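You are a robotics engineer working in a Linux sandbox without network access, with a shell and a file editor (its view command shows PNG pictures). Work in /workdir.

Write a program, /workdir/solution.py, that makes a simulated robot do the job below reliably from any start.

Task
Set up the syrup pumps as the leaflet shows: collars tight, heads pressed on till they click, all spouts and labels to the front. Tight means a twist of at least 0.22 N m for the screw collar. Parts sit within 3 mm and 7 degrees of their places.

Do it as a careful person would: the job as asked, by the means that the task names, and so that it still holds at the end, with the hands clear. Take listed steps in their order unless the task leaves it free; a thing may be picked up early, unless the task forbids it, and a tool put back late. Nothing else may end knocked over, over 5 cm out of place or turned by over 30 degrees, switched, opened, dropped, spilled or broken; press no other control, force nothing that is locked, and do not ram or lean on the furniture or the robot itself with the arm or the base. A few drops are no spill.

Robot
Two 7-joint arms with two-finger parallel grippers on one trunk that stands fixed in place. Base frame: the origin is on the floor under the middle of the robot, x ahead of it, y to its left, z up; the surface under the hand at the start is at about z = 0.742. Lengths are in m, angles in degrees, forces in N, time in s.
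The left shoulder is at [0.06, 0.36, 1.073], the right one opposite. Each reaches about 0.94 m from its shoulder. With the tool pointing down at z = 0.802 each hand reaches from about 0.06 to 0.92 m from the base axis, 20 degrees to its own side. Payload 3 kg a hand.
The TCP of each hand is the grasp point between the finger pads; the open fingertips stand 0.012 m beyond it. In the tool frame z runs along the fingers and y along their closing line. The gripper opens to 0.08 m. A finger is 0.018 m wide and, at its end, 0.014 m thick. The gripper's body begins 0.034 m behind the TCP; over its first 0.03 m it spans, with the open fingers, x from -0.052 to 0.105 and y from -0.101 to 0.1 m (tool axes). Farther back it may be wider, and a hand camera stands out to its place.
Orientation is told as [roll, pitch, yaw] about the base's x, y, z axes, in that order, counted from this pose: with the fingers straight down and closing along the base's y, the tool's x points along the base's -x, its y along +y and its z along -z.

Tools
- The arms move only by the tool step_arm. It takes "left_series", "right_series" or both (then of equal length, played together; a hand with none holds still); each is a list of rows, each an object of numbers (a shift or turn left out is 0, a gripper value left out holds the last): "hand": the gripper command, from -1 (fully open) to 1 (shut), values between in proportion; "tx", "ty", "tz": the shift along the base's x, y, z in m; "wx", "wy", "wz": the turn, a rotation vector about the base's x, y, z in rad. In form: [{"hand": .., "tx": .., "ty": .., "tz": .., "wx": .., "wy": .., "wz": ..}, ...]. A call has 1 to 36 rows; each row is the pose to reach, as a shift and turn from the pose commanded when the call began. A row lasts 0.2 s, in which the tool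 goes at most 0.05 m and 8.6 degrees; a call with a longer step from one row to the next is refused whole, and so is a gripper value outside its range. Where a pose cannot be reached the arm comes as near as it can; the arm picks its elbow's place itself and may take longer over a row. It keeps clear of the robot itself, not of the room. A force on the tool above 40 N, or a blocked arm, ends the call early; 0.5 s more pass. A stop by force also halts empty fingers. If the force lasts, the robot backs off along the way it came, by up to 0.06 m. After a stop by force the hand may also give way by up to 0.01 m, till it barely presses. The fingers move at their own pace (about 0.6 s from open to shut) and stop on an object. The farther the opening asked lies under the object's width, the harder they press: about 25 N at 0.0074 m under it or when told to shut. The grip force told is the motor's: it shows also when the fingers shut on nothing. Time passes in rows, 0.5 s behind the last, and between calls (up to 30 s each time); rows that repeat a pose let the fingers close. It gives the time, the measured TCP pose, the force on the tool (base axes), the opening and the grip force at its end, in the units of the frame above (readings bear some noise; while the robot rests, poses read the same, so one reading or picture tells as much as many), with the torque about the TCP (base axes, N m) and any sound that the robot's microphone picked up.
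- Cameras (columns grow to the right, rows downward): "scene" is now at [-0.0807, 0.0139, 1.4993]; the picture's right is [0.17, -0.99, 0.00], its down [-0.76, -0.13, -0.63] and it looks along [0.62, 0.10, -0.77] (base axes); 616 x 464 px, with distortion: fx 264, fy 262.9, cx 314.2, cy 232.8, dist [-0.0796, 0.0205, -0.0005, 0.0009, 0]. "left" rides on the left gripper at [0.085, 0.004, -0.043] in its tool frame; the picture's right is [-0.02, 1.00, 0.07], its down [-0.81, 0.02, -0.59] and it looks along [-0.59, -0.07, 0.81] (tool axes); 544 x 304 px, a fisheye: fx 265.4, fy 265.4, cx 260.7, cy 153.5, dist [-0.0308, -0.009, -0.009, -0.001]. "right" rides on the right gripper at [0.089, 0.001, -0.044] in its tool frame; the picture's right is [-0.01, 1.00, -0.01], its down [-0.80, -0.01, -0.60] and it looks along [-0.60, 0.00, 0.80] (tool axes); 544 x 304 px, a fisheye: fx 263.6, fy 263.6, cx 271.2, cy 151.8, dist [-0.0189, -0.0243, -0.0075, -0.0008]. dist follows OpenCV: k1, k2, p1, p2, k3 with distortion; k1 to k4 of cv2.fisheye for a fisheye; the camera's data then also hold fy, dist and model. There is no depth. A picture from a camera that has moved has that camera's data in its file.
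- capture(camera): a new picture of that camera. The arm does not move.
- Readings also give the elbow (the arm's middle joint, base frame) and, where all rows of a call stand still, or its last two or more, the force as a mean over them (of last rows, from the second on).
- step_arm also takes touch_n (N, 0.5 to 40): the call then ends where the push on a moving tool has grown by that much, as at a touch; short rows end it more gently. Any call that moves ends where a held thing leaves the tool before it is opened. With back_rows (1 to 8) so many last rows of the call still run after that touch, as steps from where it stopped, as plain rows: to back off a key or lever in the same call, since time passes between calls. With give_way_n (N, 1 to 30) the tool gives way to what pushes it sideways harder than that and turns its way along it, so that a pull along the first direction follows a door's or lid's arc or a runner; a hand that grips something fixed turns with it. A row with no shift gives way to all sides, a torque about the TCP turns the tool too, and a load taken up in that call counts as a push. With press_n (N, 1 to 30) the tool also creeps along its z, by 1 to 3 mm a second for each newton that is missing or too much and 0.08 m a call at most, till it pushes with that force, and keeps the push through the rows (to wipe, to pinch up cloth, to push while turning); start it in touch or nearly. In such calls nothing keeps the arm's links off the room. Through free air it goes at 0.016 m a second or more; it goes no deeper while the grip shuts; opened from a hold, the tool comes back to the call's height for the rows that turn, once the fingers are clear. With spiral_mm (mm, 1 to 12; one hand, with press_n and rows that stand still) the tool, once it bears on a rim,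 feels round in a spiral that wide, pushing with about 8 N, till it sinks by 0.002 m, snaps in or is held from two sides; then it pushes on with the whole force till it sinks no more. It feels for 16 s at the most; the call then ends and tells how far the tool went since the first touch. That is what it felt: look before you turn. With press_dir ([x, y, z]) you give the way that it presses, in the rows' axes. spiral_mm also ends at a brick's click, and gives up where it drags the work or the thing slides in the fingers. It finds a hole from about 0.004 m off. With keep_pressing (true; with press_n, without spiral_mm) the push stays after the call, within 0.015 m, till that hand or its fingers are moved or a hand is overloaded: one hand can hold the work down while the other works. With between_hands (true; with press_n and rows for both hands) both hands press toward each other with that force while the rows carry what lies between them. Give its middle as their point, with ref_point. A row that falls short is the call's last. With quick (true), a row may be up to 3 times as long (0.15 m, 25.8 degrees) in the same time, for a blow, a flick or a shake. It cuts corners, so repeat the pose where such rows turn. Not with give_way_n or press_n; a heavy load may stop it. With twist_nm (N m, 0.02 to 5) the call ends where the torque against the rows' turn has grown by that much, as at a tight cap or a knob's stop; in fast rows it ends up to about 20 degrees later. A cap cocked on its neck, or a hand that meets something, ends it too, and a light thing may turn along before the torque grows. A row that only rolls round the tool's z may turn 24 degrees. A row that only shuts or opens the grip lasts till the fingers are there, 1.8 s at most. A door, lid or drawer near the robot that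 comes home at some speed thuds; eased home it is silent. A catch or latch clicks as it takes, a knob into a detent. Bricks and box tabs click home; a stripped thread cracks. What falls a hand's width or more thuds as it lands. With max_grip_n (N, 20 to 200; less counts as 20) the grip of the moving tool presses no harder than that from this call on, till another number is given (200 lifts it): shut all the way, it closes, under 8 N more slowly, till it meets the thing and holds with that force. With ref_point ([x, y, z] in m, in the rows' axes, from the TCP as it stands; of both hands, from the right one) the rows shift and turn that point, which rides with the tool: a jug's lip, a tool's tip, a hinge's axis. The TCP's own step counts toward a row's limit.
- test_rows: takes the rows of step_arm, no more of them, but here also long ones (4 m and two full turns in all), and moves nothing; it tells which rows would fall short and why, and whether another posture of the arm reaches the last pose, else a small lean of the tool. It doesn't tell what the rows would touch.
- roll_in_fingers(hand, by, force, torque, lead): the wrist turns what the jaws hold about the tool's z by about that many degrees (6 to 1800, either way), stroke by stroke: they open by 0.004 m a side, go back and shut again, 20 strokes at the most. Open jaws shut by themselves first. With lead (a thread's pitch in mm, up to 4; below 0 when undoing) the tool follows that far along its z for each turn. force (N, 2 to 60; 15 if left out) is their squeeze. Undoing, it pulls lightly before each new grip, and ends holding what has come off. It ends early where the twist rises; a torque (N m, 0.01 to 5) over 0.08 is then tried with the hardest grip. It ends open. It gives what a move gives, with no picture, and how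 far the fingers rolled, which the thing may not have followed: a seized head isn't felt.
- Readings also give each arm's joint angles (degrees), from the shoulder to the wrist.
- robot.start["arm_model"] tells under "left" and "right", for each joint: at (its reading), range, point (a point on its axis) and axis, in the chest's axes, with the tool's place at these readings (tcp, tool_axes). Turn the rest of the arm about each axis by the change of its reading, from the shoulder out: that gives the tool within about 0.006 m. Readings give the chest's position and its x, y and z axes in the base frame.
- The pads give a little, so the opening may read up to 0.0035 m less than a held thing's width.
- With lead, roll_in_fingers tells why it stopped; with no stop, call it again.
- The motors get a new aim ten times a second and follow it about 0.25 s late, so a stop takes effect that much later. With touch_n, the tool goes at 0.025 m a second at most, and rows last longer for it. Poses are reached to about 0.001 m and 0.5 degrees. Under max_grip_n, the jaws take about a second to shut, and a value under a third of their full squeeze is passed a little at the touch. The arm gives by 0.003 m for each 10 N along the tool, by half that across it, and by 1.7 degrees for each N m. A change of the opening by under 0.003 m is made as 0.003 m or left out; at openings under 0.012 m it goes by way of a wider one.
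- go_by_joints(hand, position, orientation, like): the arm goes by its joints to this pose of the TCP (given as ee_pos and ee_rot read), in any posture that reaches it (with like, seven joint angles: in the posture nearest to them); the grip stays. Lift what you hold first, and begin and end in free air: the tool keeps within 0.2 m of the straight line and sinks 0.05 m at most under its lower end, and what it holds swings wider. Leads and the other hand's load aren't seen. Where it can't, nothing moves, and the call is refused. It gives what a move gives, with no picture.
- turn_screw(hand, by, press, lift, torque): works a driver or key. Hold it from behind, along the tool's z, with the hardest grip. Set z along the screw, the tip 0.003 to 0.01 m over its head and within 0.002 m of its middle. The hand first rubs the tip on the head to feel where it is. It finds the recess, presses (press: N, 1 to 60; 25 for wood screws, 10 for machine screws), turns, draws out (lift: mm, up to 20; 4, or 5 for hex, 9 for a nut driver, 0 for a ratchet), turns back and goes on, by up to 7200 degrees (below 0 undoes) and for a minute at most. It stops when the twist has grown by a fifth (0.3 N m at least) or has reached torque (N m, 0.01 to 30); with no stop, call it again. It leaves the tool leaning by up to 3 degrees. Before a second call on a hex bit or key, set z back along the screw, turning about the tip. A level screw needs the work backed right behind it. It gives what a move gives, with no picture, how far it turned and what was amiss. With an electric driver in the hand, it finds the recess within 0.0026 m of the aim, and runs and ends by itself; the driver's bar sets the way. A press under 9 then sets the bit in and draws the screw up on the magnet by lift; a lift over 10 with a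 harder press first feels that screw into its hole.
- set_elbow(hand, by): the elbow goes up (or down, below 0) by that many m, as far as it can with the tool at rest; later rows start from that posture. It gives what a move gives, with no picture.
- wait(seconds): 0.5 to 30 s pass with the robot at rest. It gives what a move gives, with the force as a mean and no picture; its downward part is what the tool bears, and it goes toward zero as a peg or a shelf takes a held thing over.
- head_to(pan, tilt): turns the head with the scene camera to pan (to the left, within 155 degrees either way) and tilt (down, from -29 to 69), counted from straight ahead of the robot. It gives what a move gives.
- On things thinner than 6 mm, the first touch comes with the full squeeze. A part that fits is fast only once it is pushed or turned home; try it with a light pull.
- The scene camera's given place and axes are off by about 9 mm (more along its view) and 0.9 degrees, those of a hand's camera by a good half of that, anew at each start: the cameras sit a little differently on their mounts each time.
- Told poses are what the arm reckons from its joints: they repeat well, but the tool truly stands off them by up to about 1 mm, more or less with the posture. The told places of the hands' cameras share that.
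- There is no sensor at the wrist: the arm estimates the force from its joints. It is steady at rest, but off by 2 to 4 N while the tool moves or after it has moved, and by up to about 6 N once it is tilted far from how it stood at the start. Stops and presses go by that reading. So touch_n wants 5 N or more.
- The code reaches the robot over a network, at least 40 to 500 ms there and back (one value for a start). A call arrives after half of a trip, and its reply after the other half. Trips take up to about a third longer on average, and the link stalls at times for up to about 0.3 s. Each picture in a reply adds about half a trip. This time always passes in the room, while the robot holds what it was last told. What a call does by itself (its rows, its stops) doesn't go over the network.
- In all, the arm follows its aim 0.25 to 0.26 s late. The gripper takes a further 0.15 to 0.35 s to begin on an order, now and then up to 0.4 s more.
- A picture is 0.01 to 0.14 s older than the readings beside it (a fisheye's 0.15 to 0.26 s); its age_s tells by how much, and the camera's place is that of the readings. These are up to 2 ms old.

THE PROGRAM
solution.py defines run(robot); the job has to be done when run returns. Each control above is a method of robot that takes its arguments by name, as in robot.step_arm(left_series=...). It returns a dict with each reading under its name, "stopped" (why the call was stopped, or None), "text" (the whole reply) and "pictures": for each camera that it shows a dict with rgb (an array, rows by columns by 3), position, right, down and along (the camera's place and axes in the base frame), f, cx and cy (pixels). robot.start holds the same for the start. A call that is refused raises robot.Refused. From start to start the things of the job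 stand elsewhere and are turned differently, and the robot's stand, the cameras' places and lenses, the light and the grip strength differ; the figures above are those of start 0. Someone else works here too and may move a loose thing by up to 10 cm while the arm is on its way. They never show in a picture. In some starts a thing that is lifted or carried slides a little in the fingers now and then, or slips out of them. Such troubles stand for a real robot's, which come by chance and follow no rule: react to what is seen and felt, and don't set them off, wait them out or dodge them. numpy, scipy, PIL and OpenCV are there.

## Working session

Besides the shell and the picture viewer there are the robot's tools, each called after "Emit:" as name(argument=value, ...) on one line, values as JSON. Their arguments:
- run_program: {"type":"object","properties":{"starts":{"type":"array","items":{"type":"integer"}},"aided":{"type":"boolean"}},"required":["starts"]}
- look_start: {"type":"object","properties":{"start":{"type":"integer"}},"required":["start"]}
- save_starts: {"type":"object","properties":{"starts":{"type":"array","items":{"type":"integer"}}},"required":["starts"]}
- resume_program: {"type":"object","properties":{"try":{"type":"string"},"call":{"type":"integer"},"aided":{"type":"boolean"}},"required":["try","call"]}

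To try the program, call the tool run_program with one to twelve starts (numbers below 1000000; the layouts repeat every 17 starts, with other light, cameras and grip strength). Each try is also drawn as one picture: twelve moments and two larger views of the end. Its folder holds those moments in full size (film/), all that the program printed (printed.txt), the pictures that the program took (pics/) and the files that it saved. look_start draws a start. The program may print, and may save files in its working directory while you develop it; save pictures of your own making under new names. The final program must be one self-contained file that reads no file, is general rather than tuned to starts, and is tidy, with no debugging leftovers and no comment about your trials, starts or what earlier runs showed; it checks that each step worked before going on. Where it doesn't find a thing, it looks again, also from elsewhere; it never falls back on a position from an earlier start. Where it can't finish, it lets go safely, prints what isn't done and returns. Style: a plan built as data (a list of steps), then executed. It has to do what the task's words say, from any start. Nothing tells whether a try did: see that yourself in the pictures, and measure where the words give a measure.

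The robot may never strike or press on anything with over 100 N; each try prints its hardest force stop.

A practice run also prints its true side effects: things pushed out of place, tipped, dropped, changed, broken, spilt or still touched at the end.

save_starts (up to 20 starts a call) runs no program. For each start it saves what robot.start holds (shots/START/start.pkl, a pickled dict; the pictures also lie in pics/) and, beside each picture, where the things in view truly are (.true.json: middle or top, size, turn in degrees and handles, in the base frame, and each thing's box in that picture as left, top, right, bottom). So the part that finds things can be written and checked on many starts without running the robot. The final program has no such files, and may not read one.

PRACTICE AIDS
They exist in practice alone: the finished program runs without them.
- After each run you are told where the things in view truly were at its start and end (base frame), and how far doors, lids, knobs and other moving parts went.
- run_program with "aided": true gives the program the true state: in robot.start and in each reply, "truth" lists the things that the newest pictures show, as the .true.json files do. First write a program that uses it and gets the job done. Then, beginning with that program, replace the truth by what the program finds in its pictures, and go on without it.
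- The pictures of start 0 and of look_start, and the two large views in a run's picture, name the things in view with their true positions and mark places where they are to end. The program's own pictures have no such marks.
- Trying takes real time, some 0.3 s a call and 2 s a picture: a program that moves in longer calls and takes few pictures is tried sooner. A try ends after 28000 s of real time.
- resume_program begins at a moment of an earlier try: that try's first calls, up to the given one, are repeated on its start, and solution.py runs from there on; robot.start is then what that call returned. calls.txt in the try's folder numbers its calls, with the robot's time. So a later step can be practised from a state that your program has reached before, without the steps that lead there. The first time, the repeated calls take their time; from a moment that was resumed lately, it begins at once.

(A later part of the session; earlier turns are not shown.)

```bash
cd /workdir && cat src/80_plan.py && cat src/50_arm.py
```

```text
# ---------------------------------------------------------------------------------------------- the plan

ATTEMPTS = 14
PUMP = ("bottle", "stem", "collar", "head")


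@dataclass(frozen=True)
class Step:
    action: str         # the Job method that does it
    kind: str
    bay: int = 1        # counted from the left
    flavour: str = None

    def __str__(self):
        return f"{self.action} the {self.flavour + ' ' if self.flavour else ''}{self.kind} (bay {self.bay + 1})"

    def builds_on(self, earlier):
        return self.bay == earlier.bay and (self.kind == earlier.kind or {self.kind, earlier.kind} <= set(PUMP))


def make_plan(order):
    """The leaflet's steps, for the flavours in this order from left to right."""
    plan = [Step("seat", "trough")]
    plan += [Step("seat", kind, bay, flavour) for kind in ("plate", "bottle") for bay, flavour in enumerate(order)]
    plan += [Step("seat", "stem", bay) for bay in range(3)]
    plan += [Step(action, "collar", bay) for bay in range(3) for action in ("seat", "tighten")]
    plan += [Step(action, "head", bay) for bay in range(3) for action in ("seat", "press")]
    plan += [replace(step, action="check") for step in plan if step.action == "seat" and step.kind not in PUMP[1:3]]
    return plan


class Job:
    """Carries out the steps of a plan, each with its check and its retries."""

    def __init__(self, rig):
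        self.rig, self.world, self.hands = rig, rig.world, Hands(rig)
        self.chosen = {}

    def prepare(self):
        """Surveys the table and reads the leaflet, from other places if that fails; returns the plan."""
        for aside in ((0, 0, 0), (0.06, 0.08, 0), (-0.06, -0.08, 0), (-0.06, 0.08, 0.03)):
            try:
                self.rig.survey(aside)
                return make_plan(self.rig.read_order())
            except Trouble as trouble:
                print(f"survey: {trouble}")
        raise Impasse("The table could not be surveyed.")

    def part(self, kind, bay, flavour=None):
        """The part that is meant for this bay; of parts that are alike, the one nearest to the robot goes first."""
        if kind == "rack":
            return self.world.bodies("rack")[0]
        if (kind, bay) not in self.chosen:
            self.rig.take_stock([], [kind])
            free = [body for body in self.world.bodies(kind, but=self.chosen.values()) if body.flavour == flavour]
            if not free:
                raise Impasse(f"no {kind} was found for bay {bay + 1}")
            self.chosen[kind, bay] = min(free, key=lambda body: body.middle[0])
        return self.chosen[kind, bay]

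    def goal(self, step):
        """Where the step's part belongs, after a fresh look at its base if that may have moved."""
        base = self.part(SEATS[step.kind].base, step.bay)
        if not base.steady:
            self.rig.locate(base)
        return self.world.seat_pose(step.kind, base, step.bay)

    def seat(self, step):
        part = self.part(step.kind, step.bay, step.flavour)
        goal, views = self.goal(step), self.rig.locate(part)
        if part.kind in PRINTS:
            self.rig.find_print(part, views)
        if self.hands.sits(part, goal):
            return True
        if not part.fast:
            self.hands.bring(part, goal)
        elif part.kind == "head":
            self.hands.turn_spout(part, goal)
            self.hands.press(part, goal)
            part.pose, part.steady = goal, False
        else:
            raise Impasse(f"the {part.kind} is fast, but not in its place")
        return False

    def check(self, step):
        """Sees that later steps have left the part in its seat, or else seats it again."""
        self.part(step.kind, step.bay, step.flavour).steady = False
        return self.seat(step)

    def tighten(self, step):
        bottle, stem, collar = (self.part(kind, step.bay) for kind in ("bottle", "stem", "collar"))
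        if not collar.steady and not self.seat(step):
            return False
        bottle.fast = True
        self.hands.tighten(collar, stem)
        stem.steady = False
        views = self.rig.locate(stem)
        for part in (bottle, collar):
            self.world.remeasure(part, views)
        return True

    def press(self, step):
        head = self.part("head", step.bay)
        if not head.steady and not self.seat(step):
            return False
        self.hands.press(head, self.goal(step))
        return True

    def recover(self, step):
        """Frees the hands, and trusts no place that the step may have changed."""
        for kind in (step.kind, SEATS[step.kind].base):
            if (kind, step.bay) in self.chosen:
                self.chosen[kind, step.bay].steady = False
        self.free_hands()

    def free_hands(self):
        for arm in self.rig.arms:
            with suppress(Trouble):
                if arm.load is not None:
                    self.hands.put_down(arm)
                else:
                    arm.set_opening(min(arm.opening + 8 * MM, FULL_OPENING))

    def carry_out(self, step):
        """Whether the step got done. It is given up at the second impasse."""
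        impasses = 0
        for _ in range(ATTEMPTS):
            try:
                if getattr(self, step.action)(step):
                    return True
            except Trouble as trouble:
                print(f"{step}: {trouble}")
                self.recover(step)
                impasses += isinstance(trouble, Impasse)
                if impasses == 2:
                    break
        return False

    def execute(self, plan):
        """Does the steps in their order and strikes them off the plan.

        A step that fails is put off, with those that build on it: first till the other parts of its kind are out
        of the way, then till the end."""
        rounds = [list(steps) for _, steps in itertools.groupby(plan, key=lambda step: step.kind)]
        for step in [step for steps in rounds for step in 2 * steps] + plan:
            if step in plan and not any(map(step.builds_on, plan[:plan.index(step)])) and self.carry_out(step):
                plan.remove(step)


def run(robot):
    rig = Rig(robot)
    job = Job(rig)
    undone = ["the whole job"]
    try:
        undone = job.prepare()
        job.execute(undone)
    except Trouble as trouble:
        print(trouble)
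    finally:
        job.free_hands()
        with suppress(Trouble):
            rig.park()
        print("Not done: " + "; ".join(map(str, undone)) if undone else "All steps are done.")
# ---------------------------------------------------------------------------------------------- arms

DOWN = pose(np.diag([-1.0, 1.0, -1.0]))
FULL_OPENING = 0.08
ROW_TIME, ROW_TURN, MAX_ROWS = 0.2, 8.0, 36
TRAVEL_SPEED, NEAR_SPEED, TOUCH_SPEED = 0.2, 0.06, 0.015
LEAST_ELBOW_BEND, WRIST_MIDDLE, LINK_RADIUS = 30.0, -45.0, 0.06


class Kinematics:
    """Forward and inverse kinematics of one arm, for many postures at a time. Joint angles are in rad."""

    def __init__(self, model, chest):
        self.zero = np.radians(model["at"])
        self.low, self.high = np.radians(model["range"]).T
        self.low[3] = max(self.low[3], np.radians(LEAST_ELBOW_BEND))
        self.points = apply(chest, model["point"])
        self.axes = unit(np.array(model["axis"]) @ chest[:3, :3].T)
        self.tool = chest @ pose(Rotation.from_matrix(np.transpose(model["tool_axes"])).as_matrix(), model["tcp"])

    def forward(self, joints):
        """The tool's rotation and position, and each joint's point and axis."""
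        rotation, offset = np.tile(np.eye(3), (len(joints), 1, 1)), np.zeros((len(joints), 3))
        points, axes = [], []
        for angle, point, axis in zip((joints - self.zero).T, self.points, self.axes):
            points.append(rotation @ point + offset)
            axes.append(rotation @ axis)
            cross = np.cross(np.eye(3), axis)
            sine, cosine = np.sin(angle)[:, None, None], np.cos(angle)[:, None, None]
            rotation = rotation @ (np.eye(3) + sine * cross + (1 - cosine) * (cross @ cross))
            offset = points[-1] - rotation @ point
        return (rotation @ self.tool[:3, :3], rotation @ self.tool[:3, 3] + offset,
                np.stack(points, 1), np.stack(axes, 1))

    def solve(self, targets):
        """Elbow-up postures for the poses, and the degrees that each has to spare (below 0: out of reach)."""
        targets = np.asarray(targets)
        wrist = targets[:, :3, 3] - 0.2 * targets[:, :3, 2] - self.points[0]
        joints = np.tile(np.radians([0.0, 15, 0, 115, 0, 50, WRIST_MIDDLE]), (len(targets), 1))
        joints[:, 0] = np.arctan2(wrist[:, 1], np.maximum(wrist[:, 0], 0.1)) * self.axes[0, 2]
        freedom = np.array([1, 1, 0.25, 1, 1, 1])
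        for _ in range(30):
            rotation, position, points, axes = self.forward(joints)
            error = np.hstack([targets[:, :3, 3] - position, 0.3 * (targets[:, :3, 2] - rotation[:, :, 2])])
            slopes = np.concatenate([np.cross(axes, position[:, None] - points),
                                     0.3 * np.cross(axes, rotation[:, None, :, 2])], 2)[:, :6] * freedom[:, None]
            step = np.linalg.solve(slopes @ slopes.transpose(0, 2, 1) + 2e-4 * np.eye(6), slopes @ error[..., None])
            step = step[..., 0] * freedom
            step *= np.minimum(1, 0.4 / np.maximum(np.abs(step).max(1, keepdims=True), 1e-9))
            joints[:, :6] = np.clip(joints[:, :6] + step, self.low[:6], self.high[:6])
        rotation, _, _, axes = self.forward(joints)
        have, want = rotation[:, :, 0], targets[:, :3, 0]
        joints[:, 6] += np.arctan2(np.einsum("ni,ni->n", np.cross(have, want), axes[:, 6]),
                                   np.einsum("ni,ni->n", have, want))
        spare = np.degrees(np.minimum(joints - self.low, self.high - joints).min(1))
        return joints, np.where(np.linalg.norm(error, axis=1) < 1 * MM, spare, -99.0)

    def tools(self, joints):
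        return np.array([pose(*both) for both in zip(*self.forward(joints)[:2])])

    def links(self, joints):
        """The middles of balls that cover the wrist and the forearm in each posture."""
        _, _, points, axes = self.forward(joints)
        return np.stack([points[:, 5] + share * (points[:, 3] - points[:, 5]) + aside * axes[:, 5]
                         for share in (0, 0.15, 0.3, 0.5) for aside in (-0.05, 0, 0.05)], 1)

    def heading_change(self, first, second):
        """How far the tool turns about the vertical while the joints go straight from one posture to another."""
        rotations = Rotation.from_matrix(self.forward(np.linspace(first, second, 24))[0])
        return np.degrees((rotations[1:] * rotations[:-1].inv()).as_rotvec()[:, 2].sum())


def glide(start, end, speed, spin=0.0):
    """One pose per row from start to end; of the ways round the vertical, the one nearest to spin is taken."""
    x, y, z, w = Rotation.from_matrix(end[:3, :3] @ start[:3, :3].T).as_quat()
    yaw = np.degrees(2 * np.arctan2(z, w)) if np.hypot(z, w) > 0.05 * np.hypot(x, y) else 0.0
    yaw += 360 * round((spin - yaw) / 360)
    lean = twist_between(start, turn(Z, -yaw) @ end)[3:]
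    travel = end[:3, 3] - start[:3, 3]
    count = max(1, int(np.ceil(max(np.linalg.norm(travel) / (speed * ROW_TIME),
                                   np.hypot(yaw, np.degrees(np.linalg.norm(lean))) / ROW_TURN))))
    return [pose(turn(Z, yaw * t)[:3, :3] @ Rotation.from_rotvec(lean * t).as_matrix() @ start[:3, :3],
                 start[:3, 3] + travel * t) for t in np.arange(1, count + 1) / count]


def tip_and_wrist(tools):
    tools = np.asarray(tools)
    return np.stack([tools[..., :3, 3] - back * tools[..., :3, 2] for back in (0, 0.25)])


class Link:
    """The robot's calls, with its latest readings and a count of the clicks that it has heard."""

    def __init__(self, robot):
        self.robot = robot
        self.readings = dict(robot.start)
        self.clicks = 0

    def call(self, name, **arguments):
        try:
            reply = getattr(self.robot, name)(**arguments)
        except self.robot.Refused as refusal:
            raise Refusal(f"{name} was refused: {refusal}") from refusal
        self.readings.update(reply)
        self.clicks += any(sound in str(reply.get("heard")) for sound in ("snap", "click"))
        return reply


class Arm:
    """One arm with its gripper and camera.

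    aim is the pose from which the next rows count; load is the part that it holds, and grip how it holds it."""

    def __init__(self, link, side):
        start = link.readings
        chest = pose(Rotation.from_matrix(np.transpose(start["chest axes"])).as_matrix(), start["chest position"])
        self.link, self.side = link, side
        self.kinematics = Kinematics(start["arm_model"][side], chest)
        self.mount = Mount()
        self.told_camera = inverse(self.pose) @ View(start["pictures"][side], self.mount, self.pose, 0).told
        self.shoulder = self.kinematics.points[0]
        self.outward = np.sign(self.shoulder[1])
        self.home = self.parking_place(0.0)
        self.aim = self.pose
        self.load = self.grip = self.partner = None

    def parking_place(self, aside):
        """A pose close to the shoulder, this far toward the arm's own side."""
        return shift(self.shoulder + (np.sqrt(0.27 ** 2 - aside ** 2), aside * self.outward, 0.07)) @ DOWN

    def reading(self, name):
        return np.asarray(self.link.readings[f"{self.side}_{name}"], float)

    @property
    def pose(self):
        rotation = Rotation.from_euler("xyz", self.reading("ee_rot"), degrees=True).as_matrix()
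        return pose(rotation, self.reading("ee_pos")) @ DOWN

    @property
    def joints(self):
        return np.radians(self.reading("joint angles"))

    @property
    def opening(self):
        return float(self.reading("width"))

    @property
    def camera(self):
        """The camera's pose in the tool frame."""
        return self.told_camera @ self.mount.error

    def spare(self, tools, distance_field=None):
        """The degrees that the joints have to spare at each pose.

        It is below 0 out of reach, at the parked other arm, and where the wrist or the forearm would meet something."""
        postures, spare = self.kinematics.solve(tools)
        parked = np.array([self.partner.shoulder[:2], self.partner.home[:2, 3]])
        free = np.linalg.norm(tip_and_wrist(tools)[..., None, :2] - parked, axis=-1).min((0, 2)) > 0.28
        if distance_field:
            free &= distance_field(self.kinematics.links(postures)).min(1) > LINK_RADIUS
        return np.where(free, spare, -99.0)

    def viewpoint(self, target, distance, yaw, lean):
        """The tool pose that puts the target in the middle of the picture."""
        tool = turn(Z, yaw) @ turn(Y, lean) @ DOWN
        return shift(target - apply(tool @ self.camera, distance * Z)) @ tool

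    def picture(self):
        reply = self.link.call("capture", camera=self.side)
        return View(reply["pictures"][self.side], self.mount, self.pose, self.opening)

    def route(self, target, speed):
        """Rows straight to the target, turning the way that the wrist's range allows."""
        spin = 0.0
        if gap_between(self.pose, target)[1] > 20:
            spin = self.kinematics.heading_change(self.joints, self.kinematics.solve([target])[0][0])
        return glide(self.pose, target, speed, spin)

    def command(self, name, **arguments):
        """Makes a call that moves this arm. The load goes along, and has to be there afterwards."""
        reply = self.link.call(name, **arguments)
        self.aim = self.pose
        if self.load is not None:
            self.load.pose = self.pose @ inverse(self.grip.tool)
            if "left the tool" in (reply["stopped"] or "") or self.opening < 0.6 * self.grip.width - 2.5 * MM:
                part, self.load = self.load, None
                part.lost = True
                raise Trouble(f"the {part.kind} has slipped out of the fingers")
        return reply

    def follow(self, poses, opening=None, **options):
        """Plays the poses as rows; returns the last reply, which tells whether something stopped them."""
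        hand = {} if opening is None else {"hand": float(np.clip(1 - 2 * opening / FULL_OPENING, -1, 1))}
        for first in range(0, len(poses), MAX_ROWS):
            chunk = poses[first:first + MAX_ROWS]
            rows = [dict(zip(("tx", "ty", "tz", "wx", "wy", "wz"), twist_between(self.aim, p).tolist()), **hand)
                    for p in chunk]
            reply = self.command("step_arm", **{f"{self.side}_series": rows}, **options)
            distance, angle = gap_between(self.pose, chunk[-1])
            if reply["stopped"] or distance > 0.01:
                break
            if distance < 2 * MM and angle < 1.5 and "press_n" not in options:
                self.aim = nudged(chunk[-1], 0.35 * twist_between(chunk[-1], self.pose))
        return reply

    def is_at(self, target):
        distance, angle = gap_between(self.pose, target)
        return distance < 6 * MM and angle < 4

    def check_arrival(self, target, reply):
        if not self.is_at(target):
            raise Trouble(f"the {self.side} arm did not arrive: {reply['stopped'] or 'it fell short'}")

    def move(self, target, speed=NEAR_SPEED, **options):
        """Moves straight to the target. After a press the rows count from too deep, so a second go may be needed."""
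        for least_distance, least_angle in ((0.2 * MM, 0.3), (3 * MM, 3), (6 * MM, 4)):
            distance, angle = gap_between(self.pose, target)
            if distance < least_distance and angle < least_angle:
                return
            reply = self.follow([*self.route(target, speed), target], **options)
            if reply["stopped"]:
                break
        self.check_arrival(target, reply)

    def hop(self, target, posture):
        """Goes to the target by the joints, which keeps the elbow in its place; returns whether there was a way."""
        try:
            reply = self.command("go_by_joints", hand=self.side, position=target[:3, 3].tolist(),
                                 orientation=roll_pitch_yaw(target @ DOWN).tolist(), like=np.degrees(posture).tolist())
        except Refusal:
            return False
        self.check_arrival(target, reply)
        return True

    def creep(self, target):
        """Moves among the things, and stops at an unforeseen touch."""
        self.move(target, touch_n=9)

    def feel(self, target, force=5.5):
        """Moves toward the target till the tool or its load touches something; returns whether it did."""
        return bool(self.follow(self.route(target, TOUCH_SPEED), touch_n=force)["stopped"])

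    def spiral(self):
        """Feels round for a way down."""
        self.follow([self.aim] * 3, press_n=8, press_dir=[0, 0, -1], spiral_mm=4)

    def press_down(self, force):
        """Presses down, then takes back most of the way by which the arm has given."""
        self.follow([self.aim] * 10, press_n=force, press_dir=[0, 0, -1])
        self.follow([shift(0.42 * MM * force * Z) @ self.aim] * 2)

    def set_opening(self, opening):
        self.follow([self.aim] * 2, opening)

    def roll(self, steps, angle):
        """Rolls the tool on in small steps; returns the torque about the vertical at rest after each."""
        start, torques = self.aim, []
        for step in range(steps):
            replies = [self.follow([start @ turn(Z, angle * (step + third / 3)) for third in (1, 2, 3)])]
            replies += [self.link.call("wait", seconds=0.5) for _ in range(2)]
            torques.append(np.mean([reply[f"{self.side}_ft_torque"][2] for reply in replies]))
        return torques
```

```bash
cd /workdir
grep -l -i "crack" runs/*/calls.txt runs/*/log.txt 2>/dev/null | head; dev/build.sh dev/log.py; cat src/00_geometry.py src/10_models.py src/20_camera.py src/25_colour.py
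```

```text
"""Sets up the syrup station: trough, name plates, bottles, pump stems, screw collars and pump heads.

Every part has a small solid model. The models are found in the pictures by colour and fitted to the edges;
the same fit calibrates the hand cameras. Grasps are chosen against these models, and each part is looked at
before it is taken, in the fingers, and after it is let go.

Poses are 4 x 4 matrices in the base frame. Lengths are in m, but models are drawn in mm. Angles are in degrees.
"""
import itertools
import warnings
from contextlib import contextmanager, suppress
from dataclasses import dataclass, field, replace
from functools import cached_property, lru_cache

import cv2
import numpy as np
from scipy import ndimage
from scipy.spatial import ConvexHull, KDTree
from scipy.spatial.transform import Rotation

MM = 0.001
X, Y, Z = np.eye(3)
SIDES = ("left", "right")
FLAVOURS = ("maple", "berry", "honey")


class Trouble(Exception):
    """A move or a check did not go as planned; the step looks again and retries."""


class Refusal(Trouble):
    """The robot refused a call, and nothing moved."""


class Impasse(Trouble):
    """No way is seen to go on with a step as things lie now."""


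# ---------------------------------------------------------------------------------------------- geometry

def pose(rotation=None, position=(0.0, 0.0, 0.0)):
    matrix = np.eye(4)
    if rotation is not None:
        matrix[:3, :3] = rotation
    matrix[:3, 3] = position
    return matrix


def shift(vector):
    return pose(None, vector)


def turn(axis, degrees):
    return pose(Rotation.from_rotvec(np.radians(degrees) * np.asarray(axis, float)).as_matrix())


def inverse(matrix):
    return pose(matrix[:3, :3].T, -matrix[:3, :3].T @ matrix[:3, 3])


def apply(matrix, points):
    return np.asarray(points) @ matrix[:3, :3].T + matrix[:3, 3]


def unit(vectors):
    return vectors / np.maximum(np.linalg.norm(vectors, axis=-1, keepdims=True), 1e-12)


def nudged(matrix, twist):
    """The pose shifted by twist[:3] and turned about its own origin by the rotation vector twist[3:]."""
    return pose(Rotation.from_rotvec(twist[3:]).as_matrix() @ matrix[:3, :3], matrix[:3, 3] + twist[:3])


def twist_between(first, second):
    """The twist that nudges the first pose onto the second."""
    return np.r_[second[:3, 3] - first[:3, 3], Rotation.from_matrix(second[:3, :3] @ first[:3, :3].T).as_rotvec()]


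def gap_between(first, second):
    """Distance and angle between two poses."""
    twist = twist_between(first, second)
    return np.linalg.norm(twist[:3]), np.degrees(np.linalg.norm(twist[3:]))


def angle_between(first, second):
    return float(np.degrees(np.arccos(np.clip(unit(first) @ unit(second), -1.0, 1.0))))


def swing(first, second):
    """The shortest turn that takes one direction to another."""
    axis = np.cross(first, second)
    if np.linalg.norm(axis) < 1e-9:
        axis = np.cross(first, np.eye(3)[np.argmin(np.abs(first))])
    return turn(unit(axis), angle_between(first, second))


def roll_pitch_yaw(matrix):
    with warnings.catch_warnings():
        warnings.simplefilter("ignore")
        return Rotation.from_matrix(matrix[:3, :3]).as_euler("xyz", degrees=True)


def heading(vector):
    return float(np.degrees(np.arctan2(vector[1], vector[0])))


class Shape:
    """A union of convex pieces, with points along its edges and points on its surface."""

    def __init__(self, pieces, spacing=3.0):
        pieces = [np.asarray(piece, float) * MM for piece in pieces]
        hulls = [ConvexHull(piece) for piece in pieces]
        faces = [np.unique(hull.equations.round(7) + 0.0, axis=0) for hull in hulls]
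        self.pieces, self.corners = pieces, np.vstack(pieces)
        self.low, self.high = self.corners.min(0), self.corners.max(0)
        self.middle = (self.low + self.high) / 2
        self.radius = np.linalg.norm(self.corners - self.middle, axis=1).max()
        self.centre = np.average([piece.mean(0) for piece in pieces], 0, [hull.volume for hull in hulls])
        self.planes = np.vstack(faces).astype(np.float32)
        self.starts = np.cumsum([0] + [len(planes) for planes in faces[:-1]])
        edges = np.vstack([self._edge_samples(hull, spacing * MM) for hull in hulls])
        edges = edges[self.distance(edges[:, 0] + 0.2 * MM * unit(edges[:, 2] + edges[:, 3])) > 0]
        self.edge_points, self.edge_directions, self.edge_normals = edges[:, 0], edges[:, 1], edges[:, 2:]
        skin = np.vstack([self._face_samples(*both, max(spacing, 3.0) * MM) for both in zip(pieces, faces)])
        skin = skin[self.distance(skin[:, 0] + 0.2 * MM * skin[:, 1]) > 0]
        self.skin, self.skin_normals = skin[:, 0], skin[:, 1]
        cloud = np.vstack([self.edge_points, self.skin])
        self.cloud = cloud[np.unique(np.round(cloud / (spacing * MM)), axis=0, return_index=True)[1]]

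    @staticmethod
    def _edge_samples(hull, spacing):
        """Rows of point, direction and the normals of the two faces that meet there."""
        edges = {}
        for face, (corners, neighbours) in enumerate(zip(hull.simplices, hull.neighbors)):
            for opposite, other in enumerate(neighbours):
                normals = hull.equations[[face, other], :3]
                if normals[0] @ normals[1] < 0.9999:
                    edges[tuple(sorted(np.delete(corners, opposite)))] = normals
        rows = []
        for ends, normals in sorted(edges.items()):
            start, end = hull.points[list(ends)]
            count = max(1, int(np.linalg.norm(end - start) / spacing + 0.37))
            direction = unit(end - start)
            rows += [[start + (end - start) * (i + 0.5) / count, direction, *normals] for i in range(count)]
        return np.array(rows)

    @staticmethod
    def _face_samples(corners, planes, spacing):
        """Rows of point and normal."""
        rows = []
        for plane in planes:
            own = corners[np.abs(corners @ plane[:3] + plane[3]) < 1e-6]
            middle = own.mean(0)
            axes = np.linalg.svd(own - middle)[2][:2]
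            counts = (np.abs((own - middle) @ axes.T).max(0) / spacing).astype(int)
            grid = np.stack(np.meshgrid(*[np.arange(-n, n + 1) for n in counts]), -1).reshape(-1, 2)
            points = middle + spacing * grid @ axes
            points = points[(points @ planes[:, :3].T + planes[:, 3]).max(1) < 1e-6]
            rows.append(np.stack([points, np.broadcast_to(plane[:3], points.shape)], 1))
        return np.vstack(rows)

    @cached_property
    def resting_faces(self):
        """The planes on which the shape can lie, as rows of normal and offset from its centre."""
        faces = ConvexHull(self.corners - self.centre).equations
        under_centre = -faces[:, :3] * faces[:, 3:]
        return faces[(under_centre @ faces[:, :3].T + faces[:, 3]).max(1) < 0.02 * MM]

    def distance(self, points):
        """A lower bound on the distance of each point from the shape, negative inside."""
        heights = self.planes[:, :3] @ points.T.astype(np.float32) + self.planes[:, 3:]
        return np.min([piece.max(0) for piece in np.split(heights, self.starts[1:])], axis=0)

    def entry(self, eye, points, margin=0.0):
        """Where each ray from the eye enters the shape, as a share of the way to its point (inf: nowhere)."""
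        room = (margin - self.planes[:, :3] @ eye - self.planes[:, 3]).astype(np.float32)[:, None]
        speed = self.planes[:, :3] @ (points - eye).T.astype(np.float32)
        share = room / np.where(np.abs(speed) < 1e-9, np.float32(1e-9), speed)
        enters = np.split(np.where(speed <= -1e-9, share, np.float32(0)), self.starts[1:])
        leaves = np.split(np.where(speed > -1e-9, share, np.float32(np.inf)), self.starts[1:])
        enter, leave = np.array([e.max(0) for e in enters]), np.array([e.min(0) for e in leaves])
        return np.where(enter < leave, enter, np.inf).min(0)


def box(x, y, z):
    """Corners of a box; each argument is a half width or a (low, high) pair."""
    return np.array(list(itertools.product(*[(-v, v) if np.isscalar(v) else v for v in (x, y, z)])), float)


def lathe(*rings, sides=24):
    """A solid of revolution about z from (radius, height) pairs."""
    angles = np.arange(sides) * 2 * np.pi / sides
    return np.array([[r * np.cos(a), r * np.sin(a), z] for r, z in rings for a in angles])


def rounded_square(*rings):
    """A solid from level squares with round corners, given as (half width, corner radius, height)."""
    arc = np.radians([0, 30, 60, 90])
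    return np.array([[sx * (half - r + r * np.cos(a)), sy * (half - r + r * np.sin(a)), z]
                     for half, r, z in rings for sx in (-1, 1) for sy in (-1, 1) for a in arc])


def rod(start, end, radius):
    along = np.subtract(end, start, dtype=float)
    return apply(shift(start) @ swing(Z, along), lathe((radius, 0), (radius, np.linalg.norm(along)), sides=12))


def walls(x, y, half_x, half_y, thickness, heights):
    """Four walls round a rectangle with these outer half widths."""
    long = [box((s * half_x, s * (half_x - thickness)), half_y, heights) for s in (-1, 1)]
    short = [box(half_x, (s * half_y, s * (half_y - thickness)), heights) for s in (-1, 1)]
    return [wall + (x, y, 0) for wall in long + short]


# ---------------------------------------------------------------------------------------------- models
# Each part is drawn as it sits in the finished station: its foot at z = 0 and its front toward -x.

BAY_PITCH, FLOOR = 84.3, 5.7
POCKET_X, SLOT_X, TRAY_X = 42.2, -8.6, -51.0
POCKET_TOP, SLOT_TOP, TRAY_TOP = 37.7, 18.2, 10.2
BAYS = (BAY_PITCH, 0.0, -BAY_PITCH)
FINGERTIP, PALM = 12.0, 34.0
STAND_PITCH, STAND_FOOT, HOLDER_FOOT = 58.5, 6.3, 5.0
COLOURS = {"rack": "metal", "leaflet": "metal", "leaflet foot": "metal", "stand": "wood", "holder": "wood",
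           "board": "wood", "bottle": "vivid", "plate": "vivid", "stem": "white", "trough": "dark",
           "collar": "dark", "head": "dark"}


@lru_cache(None)
def shape_of(kind):
    if kind == "rack":
        pieces = [box(74, 132, (0, 5)), box(82.8, 140.3, (4.8, FLOOR)),
                  *walls(TRAY_X, 0, 31, 114.4, 3, (FLOOR, TRAY_TOP))]
        for y in BAYS:
            pieces += walls(POCKET_X, y, 33.2, 33.2, 2.7, (FLOOR, POCKET_TOP))
            pieces += walls(SLOT_X, y, 6.1, 30, 2.2, (FLOOR, SLOT_TOP))
        return Shape(pieces, 5.0)
    return Shape(*{
        "trough": ([box(23, 106.7, (0, 3)), *walls(0, 0, 25.9, 109.6, 3, (1.8, 19))], 4.0),
        "plate": ([box(2.7, 25.8, (0, 37.3))], 2.0),
        "bottle": ([rounded_square((26, 5, 0), (28.1, 6.2, 3), (28.1, 6.2, 92), (26, 6.2, 97), (16.5, 16, 103)),
                    lathe((16.5, 100), (16.5, 118.5))], 4.0),
        "stem": ([lathe((2.9, 0), (2.9, 66), sides=12), lathe((3, 63), (10.7, 79), (10.7, 109)),
                  lathe((15.6, 108.5), (15.6, 112)), lathe((7.1, 111), (7.1, 143.3)),
                  lathe((3.5, 143), (3.5, 152), (2.8, 154.7), sides=12)], 2.5),
        "collar": ([lathe((21, 0), (22.3, 1.2), (22.3, 18.7), (21.2, 20.3), sides=40)], 3.0),
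        "head": ([lathe((10.4, 0), (11.4, 1), (11.4, 21)),
                  lathe((15.5, 19.3), (16.7, 20.5), (16.7, 25.6), (15.5, 26.7), sides=32),
                  rod((0, 0, 20.2), (-69.6, 0, 17.1), 4), rod((-68.1, 0, 17.6), (-77, 0, 9.3), 4)], 2.5),
        "leaflet": ([[(x, y, z) for x, z in ((0, 0), (144, 265), (170, 0)) for y in (-210, 210)]], 12.0),
        "leaflet foot": ([box((0, 40), 210, (0, 6))], 8.0),
        "stand": ([box(41.3, 94, (0, 5)), box(25, (84, 94), (5, 110)), box(25, (-94, -84), (5, 110)),
                   box(25, 94, (109, 115))], 6.0),
        "holder": ([box(20.4, 114.6, (0, 5)), box((3.6, 20.4), 114.6, (0, 17)),
                    box((-20.4, -3.6), 114.6, (0, 17))], 5.0),
        "board": ([box(30.6, 79, (0, 12.5))], 5.0),
    }[kind])


@lru_cache(None)
def finger_shape(opening_mm):
    """Both fingers in the tool frame, as the hand's camera sees them."""
    half = opening_mm / 2
    pad = box(9, (half, half + 15), (-6, FINGERTIP))
    shank = np.vstack([box(9, (half + 8, half + 15), (-6, -5)), box(10.5, (half + 16, half + 27), (-24, -23))])
    root = box(10.5, (half + 9, half + 27), (-36, -22))
    return Shape([piece * (1, side, 1) for piece in (pad, shank, root) for side in (-1, 1)], 10.0)


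@lru_cache(None)
def pad_shape():
    """The dark pads of the open fingers."""
    return Shape([box(8.8, (39.7 * side, 49.5 * side), (-5.8, 9.8)) for side in (-1, 1)], 1.5)


@lru_cache(None)
def gripper_shape(opening_mm):
    """The room that the fingers, palm, camera and wrist take in the tool frame, also on their way in."""
    half = opening_mm / 2
    pad = box(9, (half, half + 15), (-36, FINGERTIP))
    shank = np.vstack([box(9, (half, half + 15), (-6, -5)), box(10.5, (half, half + 28), (-36, -22))])
    palm = np.vstack([box(15, 100, (-PALM - 1, -PALM)), box(31, 102, (-110, -42))])
    return Shape([piece * (1, side, 1) for piece in (pad, shank) for side in (-1, 1)]
                 + [palm, box((-53, 0), 22, (-110, -42)), box((0, 109), 30, (-110, -38)),
                    lathe((92, -135), (92, -103), sides=12), lathe((70, -270), (70, -130), sides=8)], 14.0)


@dataclass(eq=False)
class Body:
    """A shape at a place."""
    kind: str
    shape: Shape
    pose: np.ndarray
    scale: float = 1.0
    colour: str = None      # the colour map that shows it
    flavour: str = None
    steady: bool = True     # whether nothing is known to have moved it since it was measured
    fast: bool = False      # whether it is screwed, clamped or clicked in place
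    lost: bool = False      # whether it has to be searched for
    tint: np.ndarray = None

    def to_base(self, points):
        return apply(self.pose, self.scale * np.asarray(points))

    def to_model(self, points):
        return apply(inverse(self.pose), points) / self.scale

    def at(self, new_pose):
        return replace(self, pose=new_pose)

    def turned(self, rotation, about):
        """The body turned about a point of its model."""
        return self.at(self.pose @ shift(self.scale * about) @ rotation @ shift(-self.scale * about))

    def matches(self, other, tolerance=5 * MM):
        """Whether the other body fills the same room."""
        return self.distance(other.corners).max() < tolerance

    @property
    def middle(self):
        return self.to_base(self.shape.middle)

    @property
    def corners(self):
        return self.to_base(self.shape.corners)

    def distance(self, points):
        return self.scale * self.shape.distance(self.to_model(points))

    def entry(self, eye, points, margin=0.0):
        """As Shape.entry, in the base frame."""
        shares = np.full(len(points), np.inf)
        miss = np.linalg.norm(np.cross(unit(points - eye), self.middle - eye), axis=1)
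        near = miss < self.scale * self.shape.radius + 2 * margin
        if near.any():
            shares[near] = self.shape.entry(self.to_model(eye), self.to_model(points[near]), margin)
        return shares


# ---------------------------------------------------------------------------------------------- cameras

GAMMA = 2.2


@dataclass(eq=False)
class Mount:
    """How a camera truly sits, counted from the place that the robot tells for it."""
    error: np.ndarray = field(default_factory=pose)
    known: bool = False
    table_tint: np.ndarray = None


class View:
    """One picture of a hand's fisheye camera."""

    def __init__(self, picture, mount, tool, opening):
        axes = np.column_stack([picture["right"], picture["down"], picture["along"]])
        self.told = pose(Rotation.from_matrix(axes).as_matrix(), picture["position"])
        self.mount = mount
        self.wobble = np.zeros(6)
        self.focal = np.array([picture["f"], picture["fy"]])
        self.centre = np.array([picture["cx"], picture["cy"]])
        self.distortion = picture["dist"]
        self.light = cv2.GaussianBlur(np.asarray(picture["rgb"], np.float32) ** GAMMA, (0, 0), 0.7)
        self.image = self.light ** (1 / GAMMA)
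        self.size = np.array(self.image.shape[1::-1])
        self.fingers = Body("fingers", finger_shape(round(opening / MM)), tool)
        self.pads = Body("pads", pad_shape(), tool, colour="dark") if opening > 0.0795 else None

    @property
    def pose(self):
        return nudged(self.told @ self.mount.error, self.wobble)

    @property
    def eye(self):
        return self.pose[:3, 3]

    @cached_property
    def colours(self):
        return colour_maps(self)

    def project(self, points):
        """Pixels of the points, and whether each lies in the picture."""
        local = apply(inverse(self.pose), points)
        k = self.distortion
        aside = np.maximum(np.hypot(local[..., 0], local[..., 1]), 1e-9)
        angle = np.arctan2(aside, local[..., 2])
        square = angle ** 2
        bent = angle * (1 + square * (k[0] + square * (k[1] + square * (k[2] + square * k[3]))))
        pixels = local[..., :2] * (bent / aside)[..., None] * self.focal + self.centre
        return pixels, (angle < 1.0) & ((pixels > 3) & (pixels < self.size - 4)).all(-1)

    def sample(self, image, pixels):
        flat = np.clip(pixels, -9, 9999).reshape(-1, 2).astype(np.float32)
        grid = np.resize(flat, (len(flat) // 256 + 1, 256, 2))
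        values = cv2.remap(image, grid, None, cv2.INTER_LINEAR, borderMode=cv2.BORDER_REPLICATE)
        return values.reshape(-1, *image.shape[2:])[:len(flat)].reshape(pixels.shape[:-1] + image.shape[2:])

    def unhidden(self, points, bodies, margin=1.0 * MM, fingers=True):
        """Which points lie in the picture with neither the fingers nor one of the bodies in front of them."""
        eye = self.eye
        free = self.project(points)[1]
        blockers = [(body, margin) for body in bodies]
        if fingers:
            blockers.append((self.fingers, 1.5 * MM if self.mount.known else 8 * MM))
        for body, room in blockers:
            free[free] = body.entry(eye, points[free], room) > 1
        return free

    def depth_map(self, bodies, colour):
        """For each pixel, how far off it can show something new of this colour, given the fingers and the bodies."""
        depth = np.full(self.image.shape[:2], 9.0, np.float32)
        pieces = [(0 if colour in LOOKS_LIKE.get(body.kind, [body.colour]) else
                   np.linalg.norm(piece - self.eye, axis=1).max(), piece)
                  for body in [*bodies, self.fingers] for piece in map(body.to_base, body.shape.pieces)]
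        for distance, piece in sorted(pieces, key=lambda entry: -entry[0]):
            if np.ptp(piece, axis=0).max() > 0.2:
                piece = np.linspace(piece[:, None], piece[None], 7).reshape(-1, 3)
                piece = piece[unit(piece - self.eye) @ self.pose[:3, 2] > 0.2]
            pixels, inside = self.project(piece)
            if inside.any():
                cv2.fillConvexPoly(depth, cv2.convexHull(pixels.round().astype(np.int32)), float(distance))
        return cv2.erode(depth, np.ones((5, 5) if self.mount.known else (31, 31)))


LOOKS_LIKE = {"rack": ("white", "metal"), "leaflet": ("white", "metal", "wood", "dark")}


def colour_logs(rgb):
    """Redness, yellowness and brightness; a camera's cast and the light only add to these."""
    logs = np.log(rgb + 6)
    return np.stack([logs[..., 0] - logs[..., 1], logs[..., 1] - logs[..., 2], logs.max(-1)], -1)


def rises(values, low, high):
    """0 at low, 1 at high."""
    return np.clip((values - low) / (high - low), 0, 1)


def learn_table_tint(views, height):
    """Notes on each mount how its camera shows the table top: as the most common hue in the work area."""
    area = np.stack(np.meshgrid(np.linspace(0.4, 0.8, 40), np.linspace(-0.4, 0.6, 100), [height]), -1).reshape(-1, 3)
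    for mount in {view.mount for view in views}:
        samples = [view.sample(view.image, pixels[inside])
                   for view in views if view.mount is mount for pixels, inside in [view.project(area)]]
        logs = colour_logs(np.vstack(samples))
        hues = logs * (1, 1, 0.1)
        mount.table_tint = logs[::10][KDTree(hues).query_ball_point(hues[::10], 0.07, return_length=True).argmax()]
        for reach in (0.07, 0.05):
            alike = np.linalg.norm((logs - mount.table_tint)[:, :2], axis=1) < reach
            mount.table_tint = np.median(logs[alike], axis=0)


def table_mask(logs):
    """The even stretches of a picture that have the table's colour somewhere; sheen and soft shadows belong to them."""
    smooth = cv2.GaussianBlur(logs * np.float32([2, 2, 1]), (0, 0), 1.0)
    slope = np.sqrt(sum(np.square(change).sum(-1) for change in np.gradient(smooth, axis=(0, 1))))
    tint = np.linalg.norm(smooth[..., :2], axis=-1) / 2
    stretches = ndimage.label(ndimage.binary_opening((slope < 0.028) & (tint < 0.2), np.ones((3, 3))))[0]
    share = np.bincount(stretches.ravel(), ((tint < 0.05) & (logs[..., 2] > -0.6)).ravel()) / np.bincount(stretches.ravel())
    return (share > 0.2)[stretches] & (stretches > 0)


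def colour_maps(view):
    """For each material, how much every pixel looks like it (0 to 1). Colours count from the table's."""
    logs = (colour_logs(view.image) - view.mount.table_tint).astype(np.float32)
    table = table_mask(logs)
    red, yellow, light = np.moveaxis(logs, -1, 0)
    if table.mean() > 0.03:
        light = light - np.percentile(light[table], 60).astype(np.float32)
    warm = red + yellow
    saturation = np.maximum(warm, red + 0.1) - 0.2
    chroma = np.exp(light) * (1 - np.exp(-saturation))
    tinted = rises(warm, 0.04, 0.13)
    vivid = rises(saturation - 0.5 * light, 0.45, 0.8) * rises(chroma, 0.15, 0.3)
    wood = (1 - vivid) * rises(saturation, 0.14, 0.3) * rises(light, -0.7, -0.3)
    bright = (1 - vivid) * rises(light + 0.55 * tinted, 0.15, 0.55)
    maps = {"vivid": vivid, "wood": wood, "white": bright * rises(saturation, 0.45, 0.2),
            "metal": bright * rises(saturation, 0.6, 0.25),
            "dark": rises(chroma, 0.36, 0.2) * rises(light - tinted, -0.65, -1.3)}
    for name in ("wood", "white"):
        maps[name] = cv2.morphologyEx(maps[name], cv2.MORPH_OPEN, np.ones((3, 3)))
    return {"table": table.astype(np.float32), **{name: likeness * ~table for name, likeness in maps.items()}}
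```

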